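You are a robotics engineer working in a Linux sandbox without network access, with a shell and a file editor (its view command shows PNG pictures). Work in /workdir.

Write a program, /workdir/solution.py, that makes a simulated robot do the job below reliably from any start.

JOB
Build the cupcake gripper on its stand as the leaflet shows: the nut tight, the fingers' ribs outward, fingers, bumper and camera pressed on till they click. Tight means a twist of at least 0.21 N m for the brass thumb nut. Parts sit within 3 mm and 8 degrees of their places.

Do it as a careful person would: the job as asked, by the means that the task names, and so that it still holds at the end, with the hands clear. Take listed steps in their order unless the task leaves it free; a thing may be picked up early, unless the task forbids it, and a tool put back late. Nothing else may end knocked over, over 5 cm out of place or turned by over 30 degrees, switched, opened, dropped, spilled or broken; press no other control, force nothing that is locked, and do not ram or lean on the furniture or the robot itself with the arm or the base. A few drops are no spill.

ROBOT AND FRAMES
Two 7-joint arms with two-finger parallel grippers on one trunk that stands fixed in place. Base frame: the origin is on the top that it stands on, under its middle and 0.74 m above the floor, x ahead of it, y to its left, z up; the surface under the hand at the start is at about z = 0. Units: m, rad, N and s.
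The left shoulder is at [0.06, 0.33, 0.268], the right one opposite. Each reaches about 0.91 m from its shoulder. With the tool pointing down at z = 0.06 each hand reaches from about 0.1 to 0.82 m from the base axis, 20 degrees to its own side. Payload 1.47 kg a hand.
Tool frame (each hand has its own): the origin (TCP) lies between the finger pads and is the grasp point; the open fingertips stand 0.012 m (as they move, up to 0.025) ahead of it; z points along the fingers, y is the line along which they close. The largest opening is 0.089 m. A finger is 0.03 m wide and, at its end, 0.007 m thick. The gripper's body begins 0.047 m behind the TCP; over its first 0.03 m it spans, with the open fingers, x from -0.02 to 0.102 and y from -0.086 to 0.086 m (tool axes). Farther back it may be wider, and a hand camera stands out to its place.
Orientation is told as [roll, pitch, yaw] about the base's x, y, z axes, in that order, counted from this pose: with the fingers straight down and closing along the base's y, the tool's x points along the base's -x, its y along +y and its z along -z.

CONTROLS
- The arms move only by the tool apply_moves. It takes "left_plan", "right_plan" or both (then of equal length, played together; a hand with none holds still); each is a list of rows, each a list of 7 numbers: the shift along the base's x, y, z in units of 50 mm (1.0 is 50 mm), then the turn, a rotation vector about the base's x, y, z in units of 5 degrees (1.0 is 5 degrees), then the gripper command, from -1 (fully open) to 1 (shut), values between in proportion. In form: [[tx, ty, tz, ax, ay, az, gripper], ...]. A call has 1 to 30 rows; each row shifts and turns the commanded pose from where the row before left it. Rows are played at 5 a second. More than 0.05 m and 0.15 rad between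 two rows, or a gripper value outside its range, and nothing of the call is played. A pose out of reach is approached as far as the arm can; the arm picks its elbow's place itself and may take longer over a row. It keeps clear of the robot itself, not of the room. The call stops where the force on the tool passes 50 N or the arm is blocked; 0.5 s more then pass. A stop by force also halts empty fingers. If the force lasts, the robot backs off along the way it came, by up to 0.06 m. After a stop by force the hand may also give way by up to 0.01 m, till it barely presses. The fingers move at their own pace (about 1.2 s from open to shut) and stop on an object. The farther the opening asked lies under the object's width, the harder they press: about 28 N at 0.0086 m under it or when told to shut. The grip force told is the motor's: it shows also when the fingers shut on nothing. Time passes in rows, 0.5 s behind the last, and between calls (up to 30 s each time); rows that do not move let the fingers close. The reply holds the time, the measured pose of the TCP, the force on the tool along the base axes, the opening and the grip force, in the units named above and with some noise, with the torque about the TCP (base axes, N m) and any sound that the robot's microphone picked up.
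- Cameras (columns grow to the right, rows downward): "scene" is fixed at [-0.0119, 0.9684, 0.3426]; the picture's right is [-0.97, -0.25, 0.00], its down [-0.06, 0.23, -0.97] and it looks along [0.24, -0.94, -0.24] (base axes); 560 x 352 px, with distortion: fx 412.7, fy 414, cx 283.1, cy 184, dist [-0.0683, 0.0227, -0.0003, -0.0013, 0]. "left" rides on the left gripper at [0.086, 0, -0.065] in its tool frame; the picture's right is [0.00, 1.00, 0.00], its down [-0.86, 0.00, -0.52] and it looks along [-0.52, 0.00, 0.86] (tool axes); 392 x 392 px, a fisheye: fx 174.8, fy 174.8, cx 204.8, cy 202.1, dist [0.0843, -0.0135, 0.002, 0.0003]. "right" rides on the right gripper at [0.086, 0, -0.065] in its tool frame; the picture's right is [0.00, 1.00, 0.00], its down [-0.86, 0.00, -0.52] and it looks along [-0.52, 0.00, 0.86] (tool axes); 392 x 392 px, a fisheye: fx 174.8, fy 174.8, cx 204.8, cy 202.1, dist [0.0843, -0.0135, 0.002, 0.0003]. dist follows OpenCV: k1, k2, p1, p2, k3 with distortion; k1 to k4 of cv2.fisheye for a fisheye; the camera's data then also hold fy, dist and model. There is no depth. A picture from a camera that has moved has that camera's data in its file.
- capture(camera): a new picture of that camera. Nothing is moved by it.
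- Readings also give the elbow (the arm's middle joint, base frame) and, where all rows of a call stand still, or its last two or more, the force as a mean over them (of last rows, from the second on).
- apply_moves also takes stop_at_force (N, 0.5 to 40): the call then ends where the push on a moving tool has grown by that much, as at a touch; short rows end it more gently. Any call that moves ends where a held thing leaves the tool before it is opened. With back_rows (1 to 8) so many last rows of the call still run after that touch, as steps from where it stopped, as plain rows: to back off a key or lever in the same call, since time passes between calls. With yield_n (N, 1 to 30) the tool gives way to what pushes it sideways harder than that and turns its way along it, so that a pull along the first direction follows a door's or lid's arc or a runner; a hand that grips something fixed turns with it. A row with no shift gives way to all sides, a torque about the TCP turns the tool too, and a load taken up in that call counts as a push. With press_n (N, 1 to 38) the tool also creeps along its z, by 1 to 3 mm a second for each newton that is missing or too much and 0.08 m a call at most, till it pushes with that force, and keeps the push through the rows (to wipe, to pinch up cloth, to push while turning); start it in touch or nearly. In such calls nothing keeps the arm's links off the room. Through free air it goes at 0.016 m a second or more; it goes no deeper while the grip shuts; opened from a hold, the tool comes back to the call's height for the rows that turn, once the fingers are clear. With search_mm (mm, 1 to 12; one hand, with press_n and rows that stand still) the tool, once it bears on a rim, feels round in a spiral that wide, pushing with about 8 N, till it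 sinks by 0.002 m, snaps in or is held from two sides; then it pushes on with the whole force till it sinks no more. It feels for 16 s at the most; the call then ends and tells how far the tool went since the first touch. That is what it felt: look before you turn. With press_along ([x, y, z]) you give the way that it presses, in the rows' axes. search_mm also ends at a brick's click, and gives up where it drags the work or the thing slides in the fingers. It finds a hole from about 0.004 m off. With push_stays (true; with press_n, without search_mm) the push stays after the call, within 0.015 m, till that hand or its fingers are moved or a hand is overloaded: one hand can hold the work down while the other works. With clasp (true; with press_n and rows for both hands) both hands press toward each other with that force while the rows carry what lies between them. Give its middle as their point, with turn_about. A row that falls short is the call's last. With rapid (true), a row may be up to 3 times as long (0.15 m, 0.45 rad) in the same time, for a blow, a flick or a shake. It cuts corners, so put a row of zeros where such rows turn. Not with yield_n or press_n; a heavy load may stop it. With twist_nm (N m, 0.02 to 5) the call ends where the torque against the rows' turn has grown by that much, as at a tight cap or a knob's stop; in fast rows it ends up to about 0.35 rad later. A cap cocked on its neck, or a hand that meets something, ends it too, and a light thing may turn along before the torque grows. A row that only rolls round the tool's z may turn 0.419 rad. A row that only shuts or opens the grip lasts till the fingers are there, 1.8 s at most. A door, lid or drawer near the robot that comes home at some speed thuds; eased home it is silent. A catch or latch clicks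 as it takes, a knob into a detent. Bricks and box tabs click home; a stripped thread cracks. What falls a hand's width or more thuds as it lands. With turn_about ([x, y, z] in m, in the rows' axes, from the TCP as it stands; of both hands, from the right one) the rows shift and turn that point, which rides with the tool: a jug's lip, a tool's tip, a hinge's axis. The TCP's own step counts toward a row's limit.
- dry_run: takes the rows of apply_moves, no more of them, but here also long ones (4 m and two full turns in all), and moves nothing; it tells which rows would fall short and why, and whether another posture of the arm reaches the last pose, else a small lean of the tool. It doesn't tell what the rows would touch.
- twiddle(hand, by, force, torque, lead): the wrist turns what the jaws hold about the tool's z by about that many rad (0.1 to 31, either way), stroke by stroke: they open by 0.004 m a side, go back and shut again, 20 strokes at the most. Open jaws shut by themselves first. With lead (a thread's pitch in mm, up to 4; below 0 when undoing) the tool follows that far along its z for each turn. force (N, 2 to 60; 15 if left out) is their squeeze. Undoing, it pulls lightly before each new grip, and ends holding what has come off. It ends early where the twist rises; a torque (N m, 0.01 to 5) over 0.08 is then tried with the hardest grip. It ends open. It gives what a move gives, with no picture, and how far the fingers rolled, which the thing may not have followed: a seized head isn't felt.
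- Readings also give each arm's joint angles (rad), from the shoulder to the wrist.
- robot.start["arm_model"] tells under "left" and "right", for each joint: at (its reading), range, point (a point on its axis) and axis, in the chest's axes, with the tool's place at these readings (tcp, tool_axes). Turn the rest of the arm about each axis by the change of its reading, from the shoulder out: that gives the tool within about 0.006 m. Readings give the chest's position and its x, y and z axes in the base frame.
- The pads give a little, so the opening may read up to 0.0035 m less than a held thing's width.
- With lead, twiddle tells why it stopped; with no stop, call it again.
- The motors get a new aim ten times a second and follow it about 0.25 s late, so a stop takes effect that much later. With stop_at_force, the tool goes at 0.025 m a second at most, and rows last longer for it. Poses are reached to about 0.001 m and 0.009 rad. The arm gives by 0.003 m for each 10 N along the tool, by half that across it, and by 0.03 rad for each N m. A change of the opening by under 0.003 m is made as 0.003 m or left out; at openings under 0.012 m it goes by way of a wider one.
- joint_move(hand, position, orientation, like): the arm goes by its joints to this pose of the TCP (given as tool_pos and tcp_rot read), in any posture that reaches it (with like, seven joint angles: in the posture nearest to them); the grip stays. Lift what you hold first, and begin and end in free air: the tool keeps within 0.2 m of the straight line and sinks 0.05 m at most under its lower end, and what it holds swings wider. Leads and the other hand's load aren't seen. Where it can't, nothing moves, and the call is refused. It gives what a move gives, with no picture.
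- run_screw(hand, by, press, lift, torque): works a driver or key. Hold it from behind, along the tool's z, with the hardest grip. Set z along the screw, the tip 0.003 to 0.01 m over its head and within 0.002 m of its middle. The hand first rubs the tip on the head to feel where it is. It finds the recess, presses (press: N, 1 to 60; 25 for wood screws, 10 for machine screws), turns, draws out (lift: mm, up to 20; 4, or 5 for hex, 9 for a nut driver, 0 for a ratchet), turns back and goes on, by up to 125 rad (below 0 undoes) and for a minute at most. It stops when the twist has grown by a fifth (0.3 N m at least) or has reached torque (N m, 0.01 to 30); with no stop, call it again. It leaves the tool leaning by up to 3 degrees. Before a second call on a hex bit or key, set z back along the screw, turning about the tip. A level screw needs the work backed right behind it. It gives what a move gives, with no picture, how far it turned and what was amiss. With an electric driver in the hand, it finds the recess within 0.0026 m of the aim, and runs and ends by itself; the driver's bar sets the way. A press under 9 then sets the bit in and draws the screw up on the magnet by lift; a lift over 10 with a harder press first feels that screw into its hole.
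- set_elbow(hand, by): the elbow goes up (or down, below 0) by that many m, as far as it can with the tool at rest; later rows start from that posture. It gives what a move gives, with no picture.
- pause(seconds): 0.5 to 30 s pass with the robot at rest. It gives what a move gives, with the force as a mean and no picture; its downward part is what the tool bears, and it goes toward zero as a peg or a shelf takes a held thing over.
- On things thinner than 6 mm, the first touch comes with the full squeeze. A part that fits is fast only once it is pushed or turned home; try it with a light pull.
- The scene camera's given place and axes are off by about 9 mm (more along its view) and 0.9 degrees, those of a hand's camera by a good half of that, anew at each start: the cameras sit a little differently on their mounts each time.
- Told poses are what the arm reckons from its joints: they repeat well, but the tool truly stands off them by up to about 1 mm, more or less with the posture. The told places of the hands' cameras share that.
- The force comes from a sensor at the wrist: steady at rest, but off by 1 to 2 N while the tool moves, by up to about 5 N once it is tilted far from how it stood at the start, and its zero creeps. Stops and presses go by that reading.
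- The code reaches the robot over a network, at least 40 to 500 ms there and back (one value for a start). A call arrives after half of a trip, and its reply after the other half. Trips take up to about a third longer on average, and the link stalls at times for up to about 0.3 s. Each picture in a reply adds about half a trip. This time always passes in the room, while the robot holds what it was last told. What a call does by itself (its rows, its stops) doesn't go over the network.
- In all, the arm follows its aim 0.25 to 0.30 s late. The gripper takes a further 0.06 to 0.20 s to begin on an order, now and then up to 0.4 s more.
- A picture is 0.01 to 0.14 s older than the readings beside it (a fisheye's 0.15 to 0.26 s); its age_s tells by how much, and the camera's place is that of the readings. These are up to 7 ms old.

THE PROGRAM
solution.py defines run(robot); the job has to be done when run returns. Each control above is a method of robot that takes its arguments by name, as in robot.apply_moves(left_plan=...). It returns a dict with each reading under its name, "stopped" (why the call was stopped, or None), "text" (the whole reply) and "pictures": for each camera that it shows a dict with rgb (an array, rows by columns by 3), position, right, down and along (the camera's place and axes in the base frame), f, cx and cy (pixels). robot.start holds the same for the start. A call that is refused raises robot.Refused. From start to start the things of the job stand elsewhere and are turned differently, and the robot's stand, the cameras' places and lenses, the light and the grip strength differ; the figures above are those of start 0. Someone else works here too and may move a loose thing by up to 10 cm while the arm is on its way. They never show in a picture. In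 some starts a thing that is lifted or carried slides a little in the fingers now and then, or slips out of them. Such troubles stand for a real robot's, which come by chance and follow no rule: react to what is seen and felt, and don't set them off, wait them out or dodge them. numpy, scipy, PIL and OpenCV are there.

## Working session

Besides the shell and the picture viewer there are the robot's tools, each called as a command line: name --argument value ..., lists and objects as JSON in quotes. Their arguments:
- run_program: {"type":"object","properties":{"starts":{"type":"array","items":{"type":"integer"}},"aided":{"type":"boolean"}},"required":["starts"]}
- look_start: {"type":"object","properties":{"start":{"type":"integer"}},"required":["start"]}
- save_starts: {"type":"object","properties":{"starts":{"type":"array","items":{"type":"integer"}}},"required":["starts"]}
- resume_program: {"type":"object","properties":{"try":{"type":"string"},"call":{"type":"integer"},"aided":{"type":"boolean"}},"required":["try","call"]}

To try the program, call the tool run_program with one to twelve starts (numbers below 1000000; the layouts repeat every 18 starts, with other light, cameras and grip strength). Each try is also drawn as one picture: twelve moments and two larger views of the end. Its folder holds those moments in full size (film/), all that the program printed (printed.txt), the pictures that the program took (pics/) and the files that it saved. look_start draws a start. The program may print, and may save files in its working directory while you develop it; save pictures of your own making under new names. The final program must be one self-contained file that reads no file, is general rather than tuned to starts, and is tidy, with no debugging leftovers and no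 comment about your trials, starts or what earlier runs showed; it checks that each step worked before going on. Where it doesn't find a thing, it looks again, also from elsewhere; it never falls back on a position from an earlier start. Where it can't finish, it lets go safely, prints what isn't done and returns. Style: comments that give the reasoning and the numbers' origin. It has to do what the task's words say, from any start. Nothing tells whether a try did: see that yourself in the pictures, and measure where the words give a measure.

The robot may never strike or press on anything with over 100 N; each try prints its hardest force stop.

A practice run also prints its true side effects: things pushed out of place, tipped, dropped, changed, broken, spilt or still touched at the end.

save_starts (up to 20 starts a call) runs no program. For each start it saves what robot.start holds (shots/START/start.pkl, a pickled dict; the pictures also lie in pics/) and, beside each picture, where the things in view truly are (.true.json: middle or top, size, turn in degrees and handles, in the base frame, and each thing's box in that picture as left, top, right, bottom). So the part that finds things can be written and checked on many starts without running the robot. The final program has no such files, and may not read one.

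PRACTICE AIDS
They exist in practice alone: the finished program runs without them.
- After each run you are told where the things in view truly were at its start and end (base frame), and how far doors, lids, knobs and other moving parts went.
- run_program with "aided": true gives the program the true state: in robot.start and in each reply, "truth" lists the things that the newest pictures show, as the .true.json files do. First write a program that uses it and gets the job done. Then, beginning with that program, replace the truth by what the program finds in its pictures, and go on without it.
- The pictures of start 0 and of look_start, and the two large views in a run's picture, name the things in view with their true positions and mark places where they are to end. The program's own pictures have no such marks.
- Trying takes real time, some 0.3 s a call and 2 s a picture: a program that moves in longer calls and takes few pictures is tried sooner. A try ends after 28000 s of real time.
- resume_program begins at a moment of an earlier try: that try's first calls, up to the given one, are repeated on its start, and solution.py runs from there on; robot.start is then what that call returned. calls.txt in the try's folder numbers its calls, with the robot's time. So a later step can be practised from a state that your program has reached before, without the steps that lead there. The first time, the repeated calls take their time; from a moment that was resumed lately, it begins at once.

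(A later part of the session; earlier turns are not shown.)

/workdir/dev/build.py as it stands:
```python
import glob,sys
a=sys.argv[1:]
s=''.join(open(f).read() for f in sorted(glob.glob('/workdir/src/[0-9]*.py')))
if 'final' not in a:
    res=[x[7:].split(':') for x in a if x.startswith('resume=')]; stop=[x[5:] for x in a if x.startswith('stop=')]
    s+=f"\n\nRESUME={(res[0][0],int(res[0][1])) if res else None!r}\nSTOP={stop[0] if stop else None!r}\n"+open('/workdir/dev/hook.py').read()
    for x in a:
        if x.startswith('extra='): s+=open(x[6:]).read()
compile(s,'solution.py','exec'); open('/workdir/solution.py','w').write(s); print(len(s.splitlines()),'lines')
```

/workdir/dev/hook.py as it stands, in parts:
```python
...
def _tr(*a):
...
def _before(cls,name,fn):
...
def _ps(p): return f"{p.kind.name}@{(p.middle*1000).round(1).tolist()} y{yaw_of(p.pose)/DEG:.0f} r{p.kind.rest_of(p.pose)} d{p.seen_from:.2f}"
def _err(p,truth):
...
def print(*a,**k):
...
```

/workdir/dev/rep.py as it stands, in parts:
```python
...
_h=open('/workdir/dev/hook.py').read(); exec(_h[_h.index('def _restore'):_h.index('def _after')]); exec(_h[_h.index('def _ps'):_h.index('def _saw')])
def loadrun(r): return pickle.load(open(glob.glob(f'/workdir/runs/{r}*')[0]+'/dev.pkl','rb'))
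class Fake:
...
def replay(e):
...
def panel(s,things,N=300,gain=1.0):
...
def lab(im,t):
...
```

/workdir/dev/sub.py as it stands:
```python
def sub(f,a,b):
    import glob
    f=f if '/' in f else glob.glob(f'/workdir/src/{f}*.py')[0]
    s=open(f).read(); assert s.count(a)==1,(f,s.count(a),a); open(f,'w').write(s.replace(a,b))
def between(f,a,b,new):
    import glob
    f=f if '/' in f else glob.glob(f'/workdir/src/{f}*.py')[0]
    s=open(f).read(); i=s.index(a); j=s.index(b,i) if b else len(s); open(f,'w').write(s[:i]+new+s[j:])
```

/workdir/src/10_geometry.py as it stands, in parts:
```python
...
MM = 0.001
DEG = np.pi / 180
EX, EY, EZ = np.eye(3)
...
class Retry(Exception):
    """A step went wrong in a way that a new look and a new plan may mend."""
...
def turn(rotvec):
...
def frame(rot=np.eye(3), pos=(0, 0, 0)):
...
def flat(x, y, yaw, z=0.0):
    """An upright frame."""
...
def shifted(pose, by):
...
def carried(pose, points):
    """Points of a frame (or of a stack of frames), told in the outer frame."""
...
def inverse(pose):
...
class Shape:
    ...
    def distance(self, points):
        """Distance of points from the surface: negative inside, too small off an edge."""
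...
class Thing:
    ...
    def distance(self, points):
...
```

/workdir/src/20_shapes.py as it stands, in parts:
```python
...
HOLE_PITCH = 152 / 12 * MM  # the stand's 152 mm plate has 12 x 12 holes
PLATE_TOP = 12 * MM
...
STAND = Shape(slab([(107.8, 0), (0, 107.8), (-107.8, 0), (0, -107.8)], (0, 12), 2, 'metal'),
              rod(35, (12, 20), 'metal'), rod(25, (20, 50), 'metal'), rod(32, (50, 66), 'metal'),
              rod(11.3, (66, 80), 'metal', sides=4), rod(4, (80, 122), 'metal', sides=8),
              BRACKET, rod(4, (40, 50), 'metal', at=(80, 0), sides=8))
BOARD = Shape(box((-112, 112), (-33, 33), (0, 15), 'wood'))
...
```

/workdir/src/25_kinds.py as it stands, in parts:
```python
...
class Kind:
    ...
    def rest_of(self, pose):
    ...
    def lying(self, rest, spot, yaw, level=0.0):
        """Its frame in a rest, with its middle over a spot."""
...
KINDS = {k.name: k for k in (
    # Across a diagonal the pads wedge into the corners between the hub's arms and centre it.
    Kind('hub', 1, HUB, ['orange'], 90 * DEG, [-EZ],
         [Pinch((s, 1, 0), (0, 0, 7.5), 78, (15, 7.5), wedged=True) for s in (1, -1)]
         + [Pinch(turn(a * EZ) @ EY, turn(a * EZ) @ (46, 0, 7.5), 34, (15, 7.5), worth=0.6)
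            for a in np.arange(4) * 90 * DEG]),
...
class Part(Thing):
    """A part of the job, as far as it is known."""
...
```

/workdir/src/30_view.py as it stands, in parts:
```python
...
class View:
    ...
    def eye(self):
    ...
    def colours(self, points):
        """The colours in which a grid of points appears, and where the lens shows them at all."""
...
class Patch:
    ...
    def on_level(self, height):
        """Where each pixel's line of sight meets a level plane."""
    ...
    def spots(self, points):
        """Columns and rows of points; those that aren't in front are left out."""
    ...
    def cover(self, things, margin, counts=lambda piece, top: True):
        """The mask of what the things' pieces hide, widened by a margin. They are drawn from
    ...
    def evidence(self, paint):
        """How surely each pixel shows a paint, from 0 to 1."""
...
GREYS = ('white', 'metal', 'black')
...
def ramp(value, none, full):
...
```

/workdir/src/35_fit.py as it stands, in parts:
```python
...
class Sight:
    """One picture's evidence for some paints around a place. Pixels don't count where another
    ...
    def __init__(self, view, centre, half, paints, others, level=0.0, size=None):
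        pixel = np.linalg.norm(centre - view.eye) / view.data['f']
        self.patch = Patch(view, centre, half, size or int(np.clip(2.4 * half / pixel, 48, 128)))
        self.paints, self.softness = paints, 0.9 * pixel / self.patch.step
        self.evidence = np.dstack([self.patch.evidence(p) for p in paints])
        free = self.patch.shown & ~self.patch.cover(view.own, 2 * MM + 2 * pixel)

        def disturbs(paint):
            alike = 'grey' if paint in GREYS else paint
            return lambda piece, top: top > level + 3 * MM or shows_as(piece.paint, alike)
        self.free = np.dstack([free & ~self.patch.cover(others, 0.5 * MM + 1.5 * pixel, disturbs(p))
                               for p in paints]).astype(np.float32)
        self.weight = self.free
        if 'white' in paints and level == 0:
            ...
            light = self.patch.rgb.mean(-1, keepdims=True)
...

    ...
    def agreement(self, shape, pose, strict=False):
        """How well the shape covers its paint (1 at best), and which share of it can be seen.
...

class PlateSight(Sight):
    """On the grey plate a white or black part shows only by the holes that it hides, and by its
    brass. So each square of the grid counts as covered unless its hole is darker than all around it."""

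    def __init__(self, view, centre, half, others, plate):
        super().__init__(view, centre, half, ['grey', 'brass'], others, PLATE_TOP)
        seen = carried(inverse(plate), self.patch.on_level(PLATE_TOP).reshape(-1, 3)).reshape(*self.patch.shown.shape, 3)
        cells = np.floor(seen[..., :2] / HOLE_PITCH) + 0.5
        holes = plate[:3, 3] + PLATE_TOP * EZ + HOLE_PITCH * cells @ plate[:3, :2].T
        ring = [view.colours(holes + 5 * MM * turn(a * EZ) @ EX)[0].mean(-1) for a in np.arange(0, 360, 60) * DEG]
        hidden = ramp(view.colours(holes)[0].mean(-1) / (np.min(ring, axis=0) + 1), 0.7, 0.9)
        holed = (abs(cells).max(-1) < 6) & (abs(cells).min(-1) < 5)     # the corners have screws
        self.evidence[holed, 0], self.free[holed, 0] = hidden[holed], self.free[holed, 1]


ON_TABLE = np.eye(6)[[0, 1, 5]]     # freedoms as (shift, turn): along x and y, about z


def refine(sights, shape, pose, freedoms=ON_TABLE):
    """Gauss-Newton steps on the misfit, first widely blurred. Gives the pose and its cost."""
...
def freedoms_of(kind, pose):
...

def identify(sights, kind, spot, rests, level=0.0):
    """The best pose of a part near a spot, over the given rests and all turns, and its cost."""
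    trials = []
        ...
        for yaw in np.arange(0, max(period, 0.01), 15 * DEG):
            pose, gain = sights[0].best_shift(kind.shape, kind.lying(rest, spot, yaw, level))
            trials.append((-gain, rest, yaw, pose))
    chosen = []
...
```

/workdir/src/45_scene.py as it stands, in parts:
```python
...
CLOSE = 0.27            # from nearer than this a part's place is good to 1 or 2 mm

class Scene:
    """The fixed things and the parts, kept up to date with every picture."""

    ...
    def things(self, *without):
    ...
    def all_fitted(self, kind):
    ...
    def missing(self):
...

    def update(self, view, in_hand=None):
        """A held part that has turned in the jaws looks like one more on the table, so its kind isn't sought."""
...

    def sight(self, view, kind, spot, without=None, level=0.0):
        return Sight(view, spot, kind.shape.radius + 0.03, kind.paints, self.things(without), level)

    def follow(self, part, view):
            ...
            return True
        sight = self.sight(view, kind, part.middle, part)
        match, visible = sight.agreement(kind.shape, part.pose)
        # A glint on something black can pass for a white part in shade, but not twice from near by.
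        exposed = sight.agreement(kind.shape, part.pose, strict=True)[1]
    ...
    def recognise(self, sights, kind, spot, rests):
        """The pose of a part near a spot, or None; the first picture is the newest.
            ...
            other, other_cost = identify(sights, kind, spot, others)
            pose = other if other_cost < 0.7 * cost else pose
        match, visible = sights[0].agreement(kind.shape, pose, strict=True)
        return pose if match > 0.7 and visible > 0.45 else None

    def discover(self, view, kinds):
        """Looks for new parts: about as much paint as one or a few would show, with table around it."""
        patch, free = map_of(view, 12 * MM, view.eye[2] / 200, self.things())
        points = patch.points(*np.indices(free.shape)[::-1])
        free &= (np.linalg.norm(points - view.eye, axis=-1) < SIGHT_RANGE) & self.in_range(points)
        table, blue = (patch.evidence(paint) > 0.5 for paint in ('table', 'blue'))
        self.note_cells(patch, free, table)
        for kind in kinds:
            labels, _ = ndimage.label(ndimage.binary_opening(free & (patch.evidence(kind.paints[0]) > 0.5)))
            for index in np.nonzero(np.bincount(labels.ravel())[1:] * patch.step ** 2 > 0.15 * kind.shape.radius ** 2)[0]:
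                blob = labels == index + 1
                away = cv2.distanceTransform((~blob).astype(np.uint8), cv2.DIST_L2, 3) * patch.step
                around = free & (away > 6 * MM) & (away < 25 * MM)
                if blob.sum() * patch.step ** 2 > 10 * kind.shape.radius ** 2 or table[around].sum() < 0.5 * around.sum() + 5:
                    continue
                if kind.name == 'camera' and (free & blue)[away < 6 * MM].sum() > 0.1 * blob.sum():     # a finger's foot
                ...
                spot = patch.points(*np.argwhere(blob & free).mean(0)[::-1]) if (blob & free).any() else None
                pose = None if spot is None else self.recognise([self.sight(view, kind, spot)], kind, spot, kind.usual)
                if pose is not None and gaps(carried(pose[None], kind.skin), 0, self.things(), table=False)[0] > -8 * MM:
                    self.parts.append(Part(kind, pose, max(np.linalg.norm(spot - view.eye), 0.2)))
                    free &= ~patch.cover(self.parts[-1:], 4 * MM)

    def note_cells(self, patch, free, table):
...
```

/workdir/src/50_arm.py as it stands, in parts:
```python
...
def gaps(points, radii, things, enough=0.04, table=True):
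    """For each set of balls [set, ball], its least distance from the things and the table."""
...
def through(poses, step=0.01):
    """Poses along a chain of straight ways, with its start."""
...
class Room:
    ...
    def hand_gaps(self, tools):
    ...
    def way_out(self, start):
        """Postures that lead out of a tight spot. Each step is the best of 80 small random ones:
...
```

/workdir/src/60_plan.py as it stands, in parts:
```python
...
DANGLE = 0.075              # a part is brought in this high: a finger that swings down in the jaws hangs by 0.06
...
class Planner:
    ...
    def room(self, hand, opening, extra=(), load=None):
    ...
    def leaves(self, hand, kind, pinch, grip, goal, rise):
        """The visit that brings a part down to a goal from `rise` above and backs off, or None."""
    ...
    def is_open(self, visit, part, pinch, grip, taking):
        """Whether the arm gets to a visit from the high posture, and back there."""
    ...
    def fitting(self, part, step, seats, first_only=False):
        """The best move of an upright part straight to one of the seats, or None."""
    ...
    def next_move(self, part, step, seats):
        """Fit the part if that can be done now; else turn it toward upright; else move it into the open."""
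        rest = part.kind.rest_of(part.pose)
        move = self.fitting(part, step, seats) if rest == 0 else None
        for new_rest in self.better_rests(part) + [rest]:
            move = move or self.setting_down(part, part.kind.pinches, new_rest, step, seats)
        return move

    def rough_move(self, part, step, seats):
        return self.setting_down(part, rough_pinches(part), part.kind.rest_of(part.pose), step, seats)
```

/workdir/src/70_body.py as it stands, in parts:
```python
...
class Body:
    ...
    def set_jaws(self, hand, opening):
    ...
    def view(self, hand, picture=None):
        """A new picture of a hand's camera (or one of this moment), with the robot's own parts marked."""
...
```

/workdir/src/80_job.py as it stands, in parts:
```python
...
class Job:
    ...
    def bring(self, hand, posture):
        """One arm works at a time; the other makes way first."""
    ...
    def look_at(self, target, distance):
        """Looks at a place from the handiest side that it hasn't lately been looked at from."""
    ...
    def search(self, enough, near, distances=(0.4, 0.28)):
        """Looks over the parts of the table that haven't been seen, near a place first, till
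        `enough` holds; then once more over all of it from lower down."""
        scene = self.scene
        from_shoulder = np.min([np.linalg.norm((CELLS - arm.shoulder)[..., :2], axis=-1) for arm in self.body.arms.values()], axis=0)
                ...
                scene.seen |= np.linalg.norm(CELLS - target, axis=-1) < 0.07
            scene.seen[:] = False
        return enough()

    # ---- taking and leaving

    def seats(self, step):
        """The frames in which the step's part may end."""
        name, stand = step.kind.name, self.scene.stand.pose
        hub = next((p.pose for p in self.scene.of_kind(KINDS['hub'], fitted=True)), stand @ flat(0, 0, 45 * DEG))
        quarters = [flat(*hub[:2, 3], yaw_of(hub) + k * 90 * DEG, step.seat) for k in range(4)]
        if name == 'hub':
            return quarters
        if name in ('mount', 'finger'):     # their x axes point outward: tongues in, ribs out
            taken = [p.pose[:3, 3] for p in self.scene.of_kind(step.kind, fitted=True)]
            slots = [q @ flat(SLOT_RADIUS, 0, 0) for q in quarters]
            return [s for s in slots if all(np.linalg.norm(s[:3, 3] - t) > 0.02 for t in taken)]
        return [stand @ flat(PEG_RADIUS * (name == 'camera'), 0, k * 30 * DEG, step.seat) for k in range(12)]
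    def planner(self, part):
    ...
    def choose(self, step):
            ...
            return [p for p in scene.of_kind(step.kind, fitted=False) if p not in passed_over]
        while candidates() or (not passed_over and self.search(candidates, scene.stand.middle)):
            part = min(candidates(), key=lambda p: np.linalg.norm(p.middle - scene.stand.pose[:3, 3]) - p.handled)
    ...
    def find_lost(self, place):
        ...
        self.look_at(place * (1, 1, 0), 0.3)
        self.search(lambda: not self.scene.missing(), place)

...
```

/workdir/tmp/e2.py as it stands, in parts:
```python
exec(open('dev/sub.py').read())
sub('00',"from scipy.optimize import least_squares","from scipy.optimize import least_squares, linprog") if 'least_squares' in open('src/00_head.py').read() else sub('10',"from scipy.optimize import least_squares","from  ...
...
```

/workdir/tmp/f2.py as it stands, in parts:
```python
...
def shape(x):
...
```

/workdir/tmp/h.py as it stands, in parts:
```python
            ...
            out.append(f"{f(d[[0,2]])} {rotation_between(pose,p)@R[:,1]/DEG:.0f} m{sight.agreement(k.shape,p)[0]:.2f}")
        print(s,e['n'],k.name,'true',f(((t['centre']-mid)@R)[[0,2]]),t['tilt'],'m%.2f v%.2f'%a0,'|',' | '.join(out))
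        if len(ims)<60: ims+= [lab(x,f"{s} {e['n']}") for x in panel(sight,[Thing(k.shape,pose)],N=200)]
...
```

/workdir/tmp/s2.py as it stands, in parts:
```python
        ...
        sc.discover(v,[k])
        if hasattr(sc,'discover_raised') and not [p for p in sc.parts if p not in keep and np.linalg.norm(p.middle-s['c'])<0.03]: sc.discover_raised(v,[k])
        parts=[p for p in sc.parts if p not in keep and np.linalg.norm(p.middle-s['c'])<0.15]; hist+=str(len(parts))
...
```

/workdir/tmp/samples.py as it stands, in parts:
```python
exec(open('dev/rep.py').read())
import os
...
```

View /workdir/tmp/sheet.png

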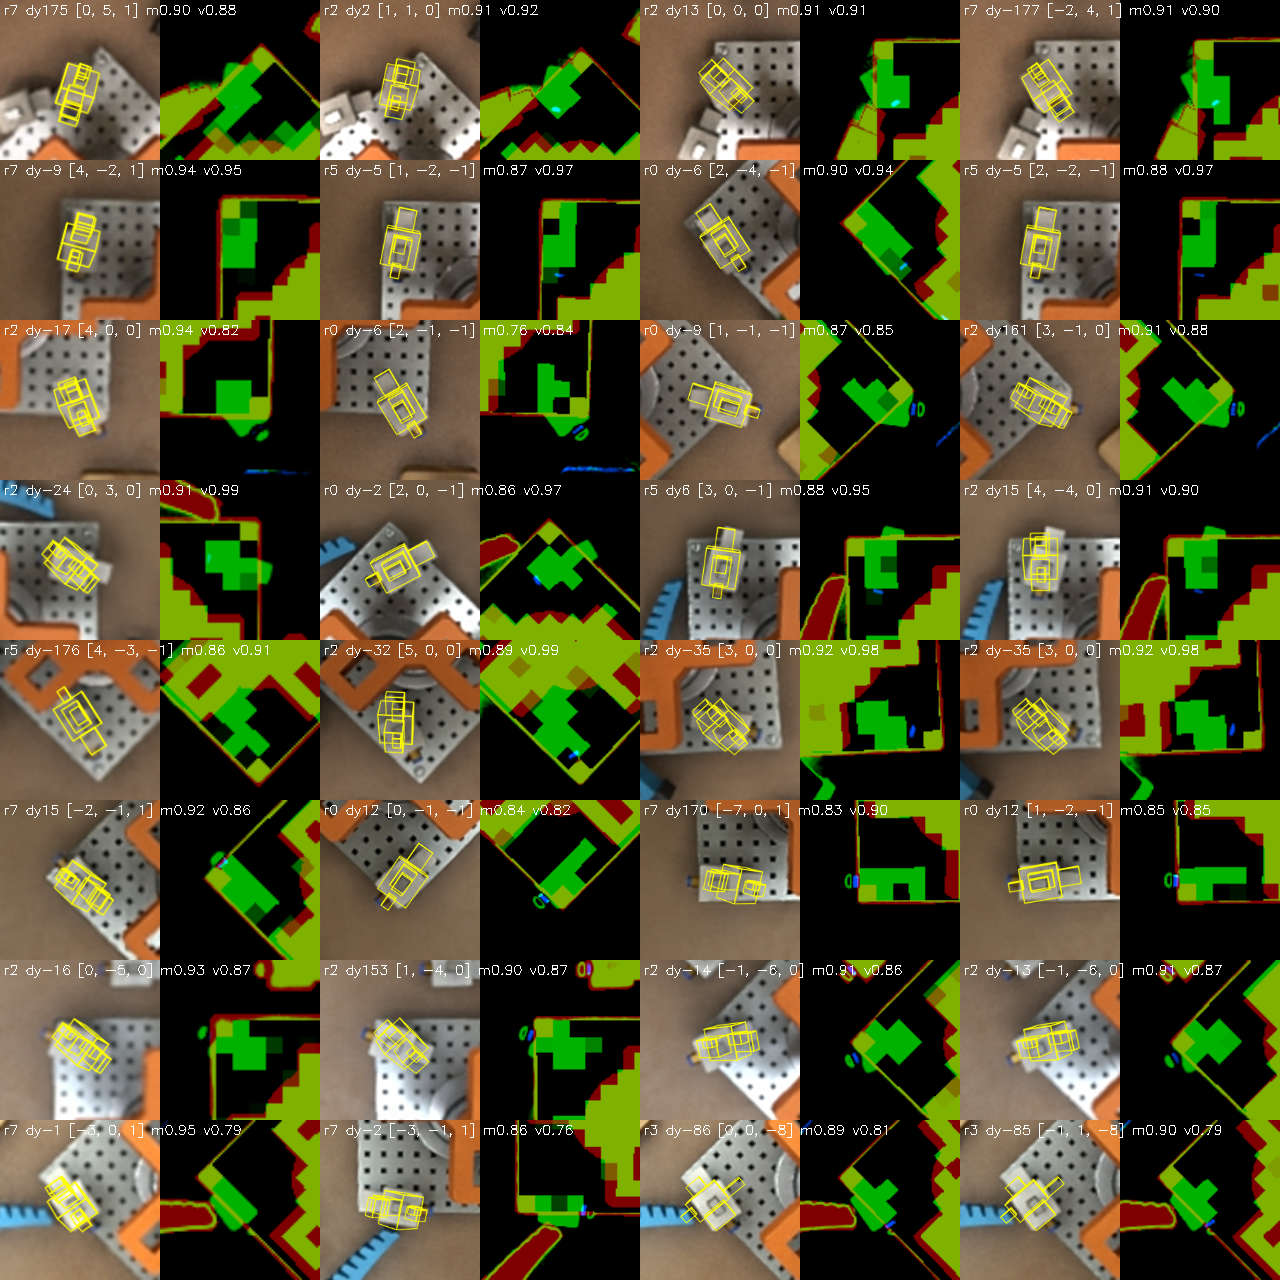

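```bash
cd /workdir; cat > tmp/e3.py <<'E'
exec(open('dev/sub.py').read())
sub('35','''        seen = carried(inverse(plate), self.patch.on_level(PLATE_TOP).reshape(-1, 3)).reshape(*self.patch.shown.shape, 3)
        cells = np.floor(seen[..., :2] / HOLE_PITCH) + 0.5
''','''        cells = np.floor(carried(inverse(plate), self.patch.on_level(PLATE_TOP))[..., :2] / HOLE_PITCH) + 0.5
''')
sub('35',"self.paints, self.softness = paints, 0.9 * pixel / self.patch.step","self.paints, self.level, self.softness = paints, level, 0.9 * pixel / self.patch.step")
sub('35',"def identify(sights, kind, spot, rests, level=0.0):","def identify(sights, kind, spot, rests):")
sub('35',"kind.lying(rest, spot, yaw, level))","kind.lying(rest, spot, yaw, sights[0].level))")
sub('45','''    def update(self, view, in_hand=None):''','''    def tops(self):
        """What a dropped part may land on, the plate and the board: (frame, half sizes and height)."""
        plate = self.stand.pose @ flat(0, 0, 45 * DEG), np.array([6 * HOLE_PITCH, 6 * HOLE_PITCH, PLATE_TOP])
        return [plate] + ([(self.board.pose, BOARD.corners.max(0))] if self.board else [])

    def level_at(self, points, inset=0.0):
        """The height of what lies under points: of the table, the plate or the board."""
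        return np.max([size[2] * (abs(carried(inverse(top), points)[..., :2]) < size[:2] - inset).all(-1)
                       for top, size in self.tops()], axis=0)

    def update(self, view, in_hand=None):''')
sub('45','''    def sight(self, view, kind, spot, without=None, level=0.0):
        return Sight(view, spot, kind.shape.radius + 0.03, kind.paints, self.things(without), level)
''','''    def sight(self, view, kind, spot, without=None, level=0.0, around=0.03):
        half, others = kind.shape.radius + around, self.things(without)
        if level == PLATE_TOP and kind.paints[0] in GREYS:
            return PlateSight(view, spot, half, others, self.tops()[0][0])
        return Sight(view, spot, half, kind.paints, others, level)
''')
sub('45','''        sight = self.sight(view, kind, part.middle, part)
        match, visible = sight.agreement(kind.shape, part.pose)
''','''        sight = self.sight(view, kind, part.middle, part, self.level_at(part.middle)[0])
        match, visible = sight.agreement(kind.shape, part.pose)
        if isinstance(sight, PlateSight) and part.seen_from <= CLOSE and match > 0.65:
            return True         # the holes are too far apart to tell more than that it is still there
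''')
sub('45','''            pose = other if other_cost < 0.7 * cost else pose
        match, visible = sights[0].agreement(kind.shape, pose, strict=True)
        return pose if match > 0.7 and visible > 0.45 else None
''','''            pose = other if other_cost < 0.7 * cost else pose
        pose = self.bedded(sights, kind, pose) if near else pose
        match, visible = sights[0].agreement(kind.shape, pose, strict=True)
        return pose if match > 0.7 and visible > 0.45 else None

    def bedded(self, sights, kind, pose):
        """A part that lies partly over the board or the plate leans on its edge, with its centre
        of mass as low as can be. The edges' places are known to about 5 mm."""
        for _ in range(3):
            points, centre = carried(pose, kind.skin), carried(pose, kind.mass_centre)[0]
            lifts = self.level_at(points, 5 * MM) - points[:, 2]
            if abs(lifts.max()) < 4 * MM:
                break
            gains = np.column_stack([np.ones(len(points)), np.cross(points - centre, EZ)[:, :2]])
            rise, *tilt = linprog([1, 0, 0], -gains, -lifts, bounds=[(None, None), (-0.3, 0.3), (-0.3, 0.3)]).x
            pose = frame(turn([*tilt, 0]), centre + rise * EZ) @ shifted(pose, -centre)
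            pose = refine(sights, kind.shape, pose, freedoms_of(kind, pose))[0]
        return pose
''')
sub('45','''                pose = None if spot is None else self.recognise([self.sight(view, kind, spot)], kind, spot, kind.usual)
                if pose is not None and gaps(carried(pose[None], kind.skin), 0, self.things(), table=False)[0] > -8 * MM:
                    self.parts.append(Part(kind, pose, max(np.linalg.norm(spot - view.eye), 0.2)))
                    free &= ~patch.cover(self.parts[-1:], 4 * MM)
''','''                if spot is not None and self.admit(view, kind, spot):
                    free &= ~patch.cover(self.parts[-1:], 4 * MM)

    def discover_raised(self, view, top, size):
        """Looks for the missing parts on one of the tops, where it is near the camera."""
        for kind in self.missing():
            whole = self.sight(view, kind, top[:3, 3], level=size[2], around=0.1)
            points = whole.patch.on_level(size[2] + 12 * MM)
            wanted = (self.level_at(points, -0.02) == size[2]) & (np.linalg.norm(points - view.eye, axis=-1) < CLOSE)
            for blob in blobs(whole.patch, wanted & ((whole.evidence * whole.free)[..., 0] > 0.5), kind):
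                self.admit(view, kind, points[blob].mean(0), size[2])

    def admit(self, view, kind, spot, level=0.0):
        """Takes up a new part near a spot, if its outline fits and there is room for it."""
        pose = self.recognise([self.sight(view, kind, spot, level=level)], kind, spot, kind.usual)
        if pose is None or gaps(carried(pose[None], kind.skin), 0, self.things(), table=False)[0] <= -8 * MM:
            return False
        self.parts.append(Part(kind, pose, max(np.linalg.norm(spot - view.eye), 0.2)))
        return True
''')
sub('45','''            labels, _ = ndimage.label(ndimage.binary_opening(free & (patch.evidence(kind.paints[0]) > 0.5)))
            for index in np.nonzero(np.bincount(labels.ravel())[1:] * patch.step ** 2 > 0.15 * kind.shape.radius ** 2)[0]:
                blob = labels == index + 1
''','''            for blob in blobs(patch, free & (patch.evidence(kind.paints[0]) > 0.5), kind):
''')
sub('45','''class Scene:
''','''def blobs(patch, painted, kind):
    """The masks of the painted spots that aren't too small for a part of that kind."""
    labels, _ = ndimage.label(ndimage.binary_opening(painted))
    areas = np.bincount(labels.ravel())[1:] * patch.step ** 2
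    return (labels == index + 1 for index in np.nonzero(areas > 0.15 * kind.shape.radius ** 2)[0])


class Scene:
''')
E
python3 tmp/e3.py; python3 - <<'E'
s=open('/workdir/tmp/s2.py').read()
s=s.replace("sc.discover_raised(v,[k])","\n            sc.missing=lambda:[k]\n            for top,size in sc.tops():\n                if np.linalg.norm(top[:3,3]-v.eye)<0.4: sc.discover_raised(v,top,size)")
open('/workdir/tmp/s2.py','w').write(s)
E
export OMP_NUM_THREADS=1; (python3 tmp/s2.py 0 > tmp/o0 2>&1 & python3 tmp/s2.py 1 > tmp/o1 2>&1; wait); sort -n tmp/o0 tmp/o1
```

```text
0 102 bumper plate z21 t0 y21 0111 [-0.0, -1.0, -0.0] r0 y0 d0.20 1s
1 104 bumper plate z21 t0 y-47 0111 [0.0, -1.0, -1.0] r0 y0 d0.20 1s
2 105 bumper plate z21 t0 y-103 0111 [1.0, 1.0, -1.0] r0 y0 d0.20 0s
3 108 bumper plate z21 t0 y153 0111 [1.0, 0.0, -1.0] r0 y0 d0.21 1s
4 109 bumper plate z16 t83 y-172 1111 [1.0, -2.0, 0.0] r1 y11 d0.21 0s
5 102 camera board z37 t0 y-55 0111 [-4.0, -13.0, -10.0] r1 y86 d0.21 1s
6 104 camera board z37 t0 y-82 0000 None None 3s
7 105 camera board z37 t180 y42 0111 [0.0, 1.0, -0.0] r2 y180 d0.21 1s
8 107 camera board z37 t0 y-55 0000 None None 2s
9 108 camera board z37 t0 y2 0011 [2.0, -2.0, -0.0] r0 y0 d0.21 1s
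10 100 camera plate z12 t90 y-179 1111 [-0.0, -1.0, 0.0] r1 y90 d0.24 1s
11 101 camera plate z12 t90 y-168 1111 [0.0, -1.0, 0.0] r1 y-81 d0.22 1s
12 103 disc board z20 t0 y71 0111 [1.0, -1.0, -1.0] r0 y0 d0.21 0s
13 104 disc plate z17 t0 y136 0111 [-0.0, -2.0, -0.0] r0 y0 d0.20 0s
14 100 finger board z26 t92 y71 0111 [-2.0, -0.0, 0.0] r2 y71 d0.26 1s
15 104 finger board z26 t92 y-141 0111 [0.0, -2.0, 0.0] r2 y-141 d0.20 1s
16 105 finger board z26 t92 y-173 0111 [1.0, -0.0, 0.0] r2 y-173 d0.21 1s
17 106 finger board z13 t88 y7 1111 [0.0, 1.0, -1.0] r1 y7 d0.26 1s
18 109 finger board z26 t92 y-156 0111 [0.0, -0.0, 0.0] r2 y-156 d0.20 1s
19 101 finger plate z23 t90 y-72 1111 [-0.0, -0.0, 0.0] r2 y-73 d0.20 2s
20 101 finger plate z22 t77 y-21 2222 [-0.0, 0.0, -2.0] r3 y151 d0.24 2s
21 102 finger plate z25 t71 y-61 1111 [-3.0, 0.0, -2.0] r2 y-67 d0.21 2s
22 106 finger plate z21 t80 y41 1111 [-1.0, 1.0, -3.0] r3 y-147 d0.23 1s
23 107 finger plate z44 t34 y143 0000 None None 4s
24 107 finger plate z23 t74 y-13 1111 [1.0, -1.0, -3.0] r2 y-14 d0.24 1s
25 108 finger plate z11 t92 y164 1111 [0.0, 0.0, 0.0] r3 y165 d0.27 1s
26 101 mount board z27 t90 y62 0111 [1.0, -0.0, -0.0] r1 y61 d0.22 2s
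27 101 mount board z27 t90 y97 111 [6.0, 3.0, -8.0] r0 y-8 d0.31 1s
28 102 mount board z16 t136 y-58 1111 [-1.0, 0.0, 3.0] r0 y-48 d0.23 2s
29 102 mount board z16 t141 y171 1111 [-1.0, 0.0, 3.0] r0 y174 d0.22 1s
30 105 mount board z34 t0 y-157 0111 [1.0, 0.0, 0.0] r0 y-157 d0.21 1s
31 107 mount board z27 t90 y-24 0322 [-1.0, -1.0, -0.0] r3 y-24 d0.21 4s
32 108 mount board z15 t62 y173 1111 [-0.0, -2.0, 4.0] r0 y166 d0.23 2s
33 109 mount board z34 t33 y-113 0222 [0.0, -0.0, 0.0] r6 y-113 d0.21 2s
34 109 mount board z12 t90 y138 1111 [-1.0, -0.0, -0.0] r1 y137 d0.23 1s
35 100 mount plate z19 t0 y65 2222 [-0.0, 0.0, -0.0] r0 y66 d0.23 1s
36 100 mount plate z12 t90 y-97 1111 [-1.0, -0.0, -0.0] r1 y-98 d0.22 1s
37 102 mount plate z13 t90 y143 1111 [0.0, -0.0, -1.0] r1 y143 d0.21 1s
38 103 mount plate z16 t141 y10 1111 [1.0, 1.0, 1.0] r4 y9 d0.23 1s
39 103 mount plate z32 t33 y122 0111 [0.0, 2.0, -1.0] r0 y96 d0.23 1s
40 105 mount plate z32 t0 y130 0222 [2.0, -2.0, -1.0] r0 y124 d0.22 3s
41 105 mount plate z32 t0 y173 0222 [2.0, -1.0, -1.0] r0 y167 d0.21 5s
42 106 mount plate z32 t0 y75 0111 [2.0, 1.0, -1.0] r0 y73 d0.22 2s
43 106 mount plate z32 t0 y163 0222 [3.0, 1.0, -1.0] r0 y138 d0.23 3s
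44 107 mount plate z32 t0 y-3 0111 [1.0, -1.0, -1.0] r0 y10 d0.21 3s
45 108 mount plate z32 t0 y70 0111 [-3.0, -7.0, -1.0] r0 y-103 d0.22 3s
46 109 mount plate z32 t0 y-99 0111 [-3.0, -1.0, -1.0] r0 y-95 d0.21 2s
47 100 nut board z23 t0 y-27 0111 [1.0, -1.0, -0.0] r0 y0 d0.21 1s
48 103 nut board z23 t0 y94 0111 [-0.0, 0.0, -0.0] r0 y0 d0.21 1s
49 106 nut board z29 t90 y-64 0111 [4.0, 2.0, 1.0] r1 y-157 d0.22 1s
50 108 nut board z23 t0 y-144 0111 [0.0, -1.0, -0.0] r0 y0 d0.20 1s
51 109 nut plate z14 t90 y72 0111 [7.0, -2.0, 1.0] r1 y161 d0.23 0s
```

```bash
cd /workdir; cat > tmp/e4.py <<'E'
exec(open('dev/sub.py').read())
sub('45','''        pose = self.recognise([self.sight(view, kind, spot, level=level)], kind, spot, kind.usual)
        if pose is None or''','''        rests = range(len(kind.rests)) if level else kind.usual
        pose = self.recognise([self.sight(view, kind, spot, level=level)], kind, spot, rests)
        if pose is None or''')
E
python3 tmp/e4.py; cat > tmp/s4.py <<'E'
exec(open('dev/rep.py').read())
half=int(sys.argv[1]); n=0; out=[]; t0=time.time()
for d in sorted(glob.glob('runs/036_*'))[half::2]:
    D=pickle.load(open(d+'/dev.pkl','rb')); 
    es=[e for e in D['log'] if e['state']['stand'] is not None and not e['state']['held'] and e['n']>45 and e['state']['parts']]
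    for e in es[::3]:
        j,v=replay(e); sc=j.scene
        if sc.stand.shape is not STAND: continue
        for ti,(top,size) in enumerate(sc.tops()):
            if np.linalg.norm(top[:3,3]-v.eye)>0.33: continue
            n+=1
            for k in KINDS.values():
                if sc.all_fitted(k): continue
                sc.missing=lambda:[k]; m=len(sc.parts); sc.discover_raised(v,top,size)
                for p in sc.parts[m:]:
                    ts=[t for t in e['truth'] or [] if k.name in t['name'].split()[-1]]; dd=min([np.linalg.norm(t['centre']-p.middle) for t in ts]+[1])
                    g=sc.sight(v,k,p.middle,p,size[2]); mt,vis=g.agreement(k.shape,p.pose,True)
                    print(d[5:],e['n'],'plate board'.split()[ti],_ps(p),'m%.2f v%.2f'%(mt,vis),'gap%.0f'%(gaps(carried(p.pose[None],k.skin),0,sc.things(p),table=False)[0]/MM),'truth %.0f'%(dd/MM),flush=True)
                    out.append(lab(np.hstack(panel(g,[p],160)),f'{d[-3:]} {e["n"]} {k.name} {mt:.2f}'))
                del sc.parts[m:]
print(n,'views',time.time()-t0); pickle.dump(out,open(f'tmp/s4_{half}.pkl','wb'))
E
export OMP_NUM_THREADS=1; (timeout 560 python3 tmp/s4.py 0 > tmp/o0 2>&1 & timeout 560 python3 tmp/s4.py 1 > tmp/o1 2>&1; wait); cat tmp/o0 tmp/o1 | cut -c1-130 | head -70
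```

```text
036_start100 116 plate mount@[564.1, 16.7, 31.0] y-71 r5 d0.21 m0.77 v0.75 gap0 truth 58
036_start100 116 plate camera@[555.9, 17.0, 24.0] y-15 r1 d0.25 m0.81 v0.95 gap-0 truth 228
036_start100 321 plate camera@[524.5, 1.1, 24.0] y137 r1 d0.22 m0.76 v0.58 gap-2 truth 193
036_start104 360 plate camera@[312.1, -219.8, 15.6] y104 r1 d0.26 m0.85 v0.53 gap-4 truth 226
036_start104 433 plate camera@[297.0, -77.4, 24.0] y110 r1 d0.26 m0.88 v0.97 gap-0 truth 177
036_start106 299 plate camera@[406.7, -178.0, 24.0] y-64 r1 d0.23 m0.95 v0.77 gap0 truth 152
115 views 26.311418533325195
036_start101 354 plate camera@[208.6, 11.5, 24.0] y-146 r1 d0.25 m0.89 v0.84 gap-3 truth 311
036_start101 484 plate camera@[199.9, 3.1, 24.0] y-152 r1 d0.26 m0.89 v0.94 gap-0 truth 313
036_start101 594 plate camera@[322.8, -3.5, 24.0] y-24 r1 d0.25 m0.87 v0.91 gap0 truth 168
036_start103 116 plate mount@[405.4, 44.3, 32.8] y137 r7 d0.24 m0.74 v0.72 gap-0 truth 91
036_start103 116 plate finger@[400.1, 14.1, 19.7] y99 r4 d0.23 m0.80 v0.52 gap-0 truth 180
036_start103 116 plate camera@[381.8, 46.9, 24.0] y17 r1 d0.24 m0.74 v0.87 gap-0 truth 159
036_start103 391 plate camera@[386.4, -52.6, 24.0] y98 r1 d0.23 m0.89 v0.69 gap0 truth 166
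036_start103 520 plate camera@[348.3, -97.0, 24.1] y180 r2 d0.23 m0.84 v0.95 gap-6 truth 144
036_start105 362 plate camera@[442.0, -114.3, 24.0] y-131 r1 d0.25 m0.89 v0.64 gap-4 truth 173
036_start105 589 plate camera@[372.9, -216.2, 24.0] y-86 r1 d0.21 m0.85 v0.62 gap0 truth 208
036_start107 46 plate mount@[327.4, 69.7, 23.7] y-44 r1 d0.26 m0.84 v0.66 gap-0 truth 222
036_start107 46 plate camera@[327.8, 78.1, 24.0] y-39 r1 d0.26 m0.89 v0.67 gap-1 truth 371
036_start107 317 plate camera@[276.5, 46.6, 24.0] y-164 r1 d0.20 m0.89 v0.94 gap0 truth 311
036_start107 317 plate camera@[352.0, 49.2, 24.0] y46 r1 d0.23 m0.90 v0.89 gap0 truth 377
036_start107 385 plate camera@[242.7, 42.3, 24.0] y-30 r1 d0.21 m0.94 v0.79 gap-2 truth 280
036_start99 312 plate camera@[225.6, -24.2, 24.0] y172 r1 d0.25 m0.87 v0.87 gap0 truth 308
036_start99 312 plate camera@[299.5, 47.8, 24.0] y-43 r1 d0.25 m0.94 v0.63 gap0 truth 347
93 views 24.895087003707886
```

```bash
cd /workdir; python3 - <<'E'
import pickle,cv2,numpy as np
ims=pickle.load(open('tmp/s4_0.pkl','rb'))+pickle.load(open('tmp/s4_1.pkl','rb')); ims=ims[:20]; ims+=[ims[0]*0]*(-len(ims)%4)
cv2.imwrite('tmp/sheet.png',np.vstack([np.hstack(ims[i:i+4]) for i in range(0,len(ims),4)])[...,::-1])
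E
```

```text
(no output)
```

View /workdir/tmp/sheet.png

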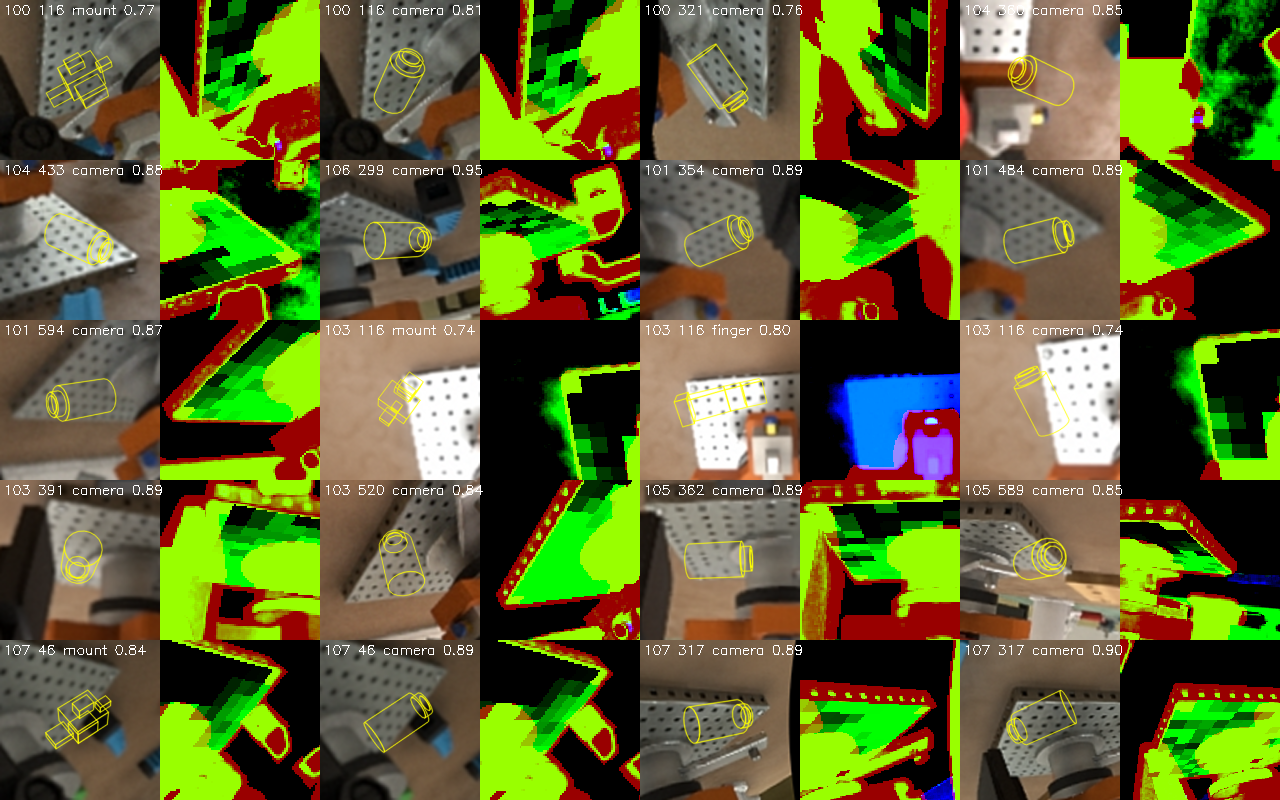

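```bash
cd /workdir; cat > tmp/e5.py <<'E'
exec(open('dev/sub.py').read())
between('35','class PlateSight','ON_TABLE = np','''class PlateSight(Sight):
    """On the grey plate a white part shows only by its brass and by the holes that it hides. So a
    square of the grid counts as white unless its hole is darker than all around it. The holes
    only show that well from within 35 degrees of straight above."""

    def __init__(self, view, centre, half, others, plate):
        super().__init__(view, centre, half, ['white', 'brass'], others, PLATE_TOP)
        cells = np.floor(carried(inverse(plate), self.patch.on_level(PLATE_TOP))[..., :2] / HOLE_PITCH) + 0.5
        holes = plate[:3, 3] + PLATE_TOP * EZ + HOLE_PITCH * cells @ plate[:3, :2].T
        ring = [view.colours(holes + 5 * MM * turn(a * EZ) @ EX)[0].mean(-1) for a in np.arange(0, 360, 60) * DEG]
        hidden = ramp(view.colours(holes)[0].mean(-1) / (np.min(ring, axis=0) + 1), 0.75, 0.95)
        holed = (abs(cells).max(-1) < 6) & (abs(cells).min(-1) < 5)     # the corners have screws
        holed &= np.linalg.norm(holes - view.eye, axis=-1) * np.cos(35 * DEG) < view.eye[2] - PLATE_TOP
        self.evidence[holed, 0], self.free[holed, 0] = hidden[holed], self.free[holed, 1]


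''')
sub('45',"if level == PLATE_TOP and kind.paints[0] in GREYS:","if level == PLATE_TOP and 'white' in kind.paints:")
sub('45',"((whole.evidence * whole.free)[..., 0] > 0.5), kind)","((whole.evidence * whole.free)[..., 0] > 0.7), kind)")
sub('45','''        if isinstance(sight, PlateSight) and part.seen_from <= CLOSE and match > 0.65:
''','''        if isinstance(sight, PlateSight) and part.seen_from <= CLOSE and (match > 0.65 or visible < 0.6):
''')
sub('80','''        `enough` holds; then once more over all of it from lower down."""
''','''        `enough` holds; then once more over all of it from lower down."""
''')
sub('80','''            scene.seen[:] = False
        return enough()
''','''            scene.seen[:] = False
        return enough()

    def search_tops(self, enough):
        """Looks on the board, and on the plate from all round, to see in under the hub."""
        for top, size in self.scene.tops()[::-1]:
            around = (0.11, 45) if size[2] == PLATE_TOP else (0.06, 180)
            for angle in np.arange(0, 360, around[1]) * DEG:
                view = not enough() and self.look_at(carried(top, around[0] * turn(angle * EZ) @ EX)[0], 0.22)
                if view:
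                    self.scene.discover_raised(view, top, size)
        return enough()

    def search_everywhere(self, enough, near):
        return self.search(enough, near) or self.search_tops(enough)
''')
sub('80',"self.search(candidates, scene.stand.middle)","self.search_everywhere(candidates, scene.stand.middle)")
sub('80',"self.search(lambda: not self.scene.missing(), place)","self.search_everywhere(lambda: not self.scene.missing(), place)")
sub('60','''        """Fit the part if that can be done now; else turn it toward upright; else move it into the open."""
        rest = part.kind.rest_of(part.pose)
        move = self.fitting(part, step, seats) if rest == 0 else None
''','''        """Fit the part if that can be done now; else turn it toward upright; else move it into the open.
        One that has landed on something isn't seen as well, so it is first fetched down to the table."""
        rest = part.kind.rest_of(part.pose)
        if not np.allclose(part.pose[2], part.kind.rests[rest][2], atol=3 * MM, rtol=0):
            move = self.rough_move(part, step, seats)
        else:
            move = self.fitting(part, step, seats) if rest == 0 else None
''')
E
python3 tmp/e5.py; grep -n "rests\[" src/*.py; export OMP_NUM_THREADS=1; (timeout 560 python3 tmp/s4.py 0 > tmp/o0 2>&1 & timeout 560 python3 tmp/s4.py 1 > tmp/o1 2>&1; wait); cat tmp/o0 tmp/o1 | cut -c1-130 | head -70; (python3 tmp/s2.py 0 > tmp/o0 2>&1 & python3 tmp/s2.py 1 > tmp/o1 2>&1; wait); sort -n tmp/o0 tmp/o1 | grep -E "camera board|mount plate z3|None"
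```

```text
src/25_kinds.py:67:        pose = flat(0, 0, yaw, level) @ self.rests[rest]
src/35_fit.py:111:        on_end = abs(kind.rests[rest][2, 2]) > 0.9
src/60_plan.py:85:        angle = turning_angle(pinch, rest, kind.rests[new_rest])
src/60_plan.py:103:        for lying in (rest, kind.rests[new_rest]):      # the hand has to stay above the table in both
src/60_plan.py:287:        if not np.allclose(part.pose[2], part.kind.rests[rest][2], atol=3 * MM, rtol=0):
115 views 11.038777351379395
036_start103 116 plate mount@[405.0, 44.3, 32.8] y137 r7 d0.24 m0.74 v0.72 gap-0 truth 90
93 views 11.705986261367798
5 102 camera board z37 t0 y-55 0000 None None 1s
6 104 camera board z37 t0 y-82 0111 [-2.0, -0.0, -0.0] r0 y0 d0.22 2s
7 105 camera board z37 t180 y42 0111 [0.0, 0.0, -1.0] r2 y180 d0.21 1s
8 107 camera board z37 t0 y-55 0000 None None 1s
9 108 camera board z37 t0 y2 0111 [2.0, -2.0, -0.0] r0 y0 d0.20 1s
39 103 mount plate z32 t33 y122 0111 [0.0, 1.0, 0.0] r2 y124 d0.23 1s
40 105 mount plate z32 t0 y130 0222 [2.0, -2.0, -1.0] r5 y125 d0.22 3s
41 105 mount plate z32 t0 y173 0333 [5.0, -0.0, 0.0] r2 y-21 d0.21 6s
42 106 mount plate z32 t0 y75 0111 [2.0, 0.0, -1.0] r0 y74 d0.22 2s
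43 106 mount plate z32 t0 y163 0222 [4.0, -0.0, 1.0] r7 y134 d0.23 3s
44 107 mount plate z32 t0 y-3 0111 [1.0, -1.0, -1.0] r0 y10 d0.21 2s
45 108 mount plate z32 t0 y70 0111 [1.0, -5.0, 0.0] r2 y48 d0.22 3s
46 109 mount plate z32 t0 y-99 0111 [-3.0, -1.0, 1.0] r7 y-102 d0.21 3s
```

```bash
cd /workdir; cat > tmp/e6.py <<'E'
exec(open('dev/sub.py').read())
sub('60','''        if not np.allclose(part.pose[2], part.kind.rests[rest][2], atol=3 * MM, rtol=0):
''','''        if (part.pose - part.kind.rests[rest])[2] @ np.r_[part.kind.mass_centre, 1] > 2 * MM:
''')
E
python3 tmp/e6.py; cat > tmp/x_slip.py <<'E'

_RNG=np.random.default_rng(); _PLAN={}
for _name in _RNG.choice(['mount','mount','mount','finger','finger','nut','bumper','camera','disc'],4,replace=False):
    _PLAN.setdefault(str(_name),[]).append(str(_RNG.choice(['board','plate','plate','board','tumble'] if _name!='camera' else ['board','tumble'])))
def _force(j,rest):
    b,s=j.body,j.scene; hand,part,pinch,grip=j.held; k=part.kind; rng=_RNG
    if not _PLAN.get(k.name) or (k.count>1 and rng.random()<0.5) or getattr(j,'_recovering',0): return
    top=_PLAN[k.name][0]; P=j.planner(part)
    for _ in range(40):
        h=rng.uniform(0.004,0.03)
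        if top=='board' and s.board: spot=carried(s.board.pose,np.array([[rng.uniform(-0.1,0.1),rng.uniform(-0.028,0.028),0]]))[0]; lv=0.015
        elif top=='plate':
            a=rng.uniform(0.9,5.4); spot=carried(s.stand.pose,np.array([[np.cos(a),np.sin(a),0]])*rng.uniform(0.055,0.095))[0]; lv=0.012
            if s.stand.distance(spot[None]+[0,0,0.006])[0]>0.0: continue
        else: spot=P.spots[rng.integers(len(P.spots))]; lv=0; h=rng.uniform(0.05,0.09)
        goal=k.lying(rest,spot,rng.uniform(0,6.28),lv+h)
        if top=='tumble':
            c=carried(goal,k.shape.middle)[0]; goal=frame(turn(rng.uniform(0.4,0.9)*turn(rng.uniform(0,6.28)*EZ)@EX),c)@shifted(goal,-c)
        if gaps(carried(goal[None],k.skin),0,P.things)[0]<0.002: continue
        leave=P.leaves(hand,k,pinch,grip,goal,DANGLE)
        if not leave or not P.is_open(leave,Part(k,goal,0),pinch,grip,False): continue
        if P.room(hand,pinch.reads,load=carried(inverse(grip),k.skin)).hand_gaps(through(leave.way_in)).min()<0.001: continue
        _PLAN[k.name].pop(0)
        j.bring(hand,leave.first); b.move(hand,leave.tool,stop_at_force=4); b.set_jaws(hand,leave.opening); b.move(hand,leave.way_out[-1])
        b.view(hand); ts=[t for t in j.robot.truth or [] if k.name in t['name'].split()[-1]]
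        t=min(ts,key=lambda t:np.linalg.norm((t['centre']-spot)[:2])) if ts else None
        raise Retry(f"FORCED {k.name} {top} "+(f"{(np.array(t['centre'])*1000).round().tolist()} tilt {t['tilt']}" if t else ''))
_before(Job,'put_on',lambda j,step,move:_force(j,0))
_before(Job,'set_down',lambda j,visit,goal:_force(j,j.held[1].kind.rest_of(goal)))
_old_rec=Job.recover
def _rec(j):
    j._recovering=1
    try: return _old_rec(j)
    finally: j._recovering=0
Job.recover=_rec
_old_dr=Scene.discover_raised
def _dr(s,v,*a):
    was=list(s.parts); _old_dr(s,v,*a)
    for p in s.parts:
        if p not in was: _tr('    + RAISED',_ps(p),_err(p,_J[0].robot.truth))
Scene.discover_raised=_dr
E
python3 dev/build.py extra=tmp/x_slip.py
```

```text
2479 lines
```

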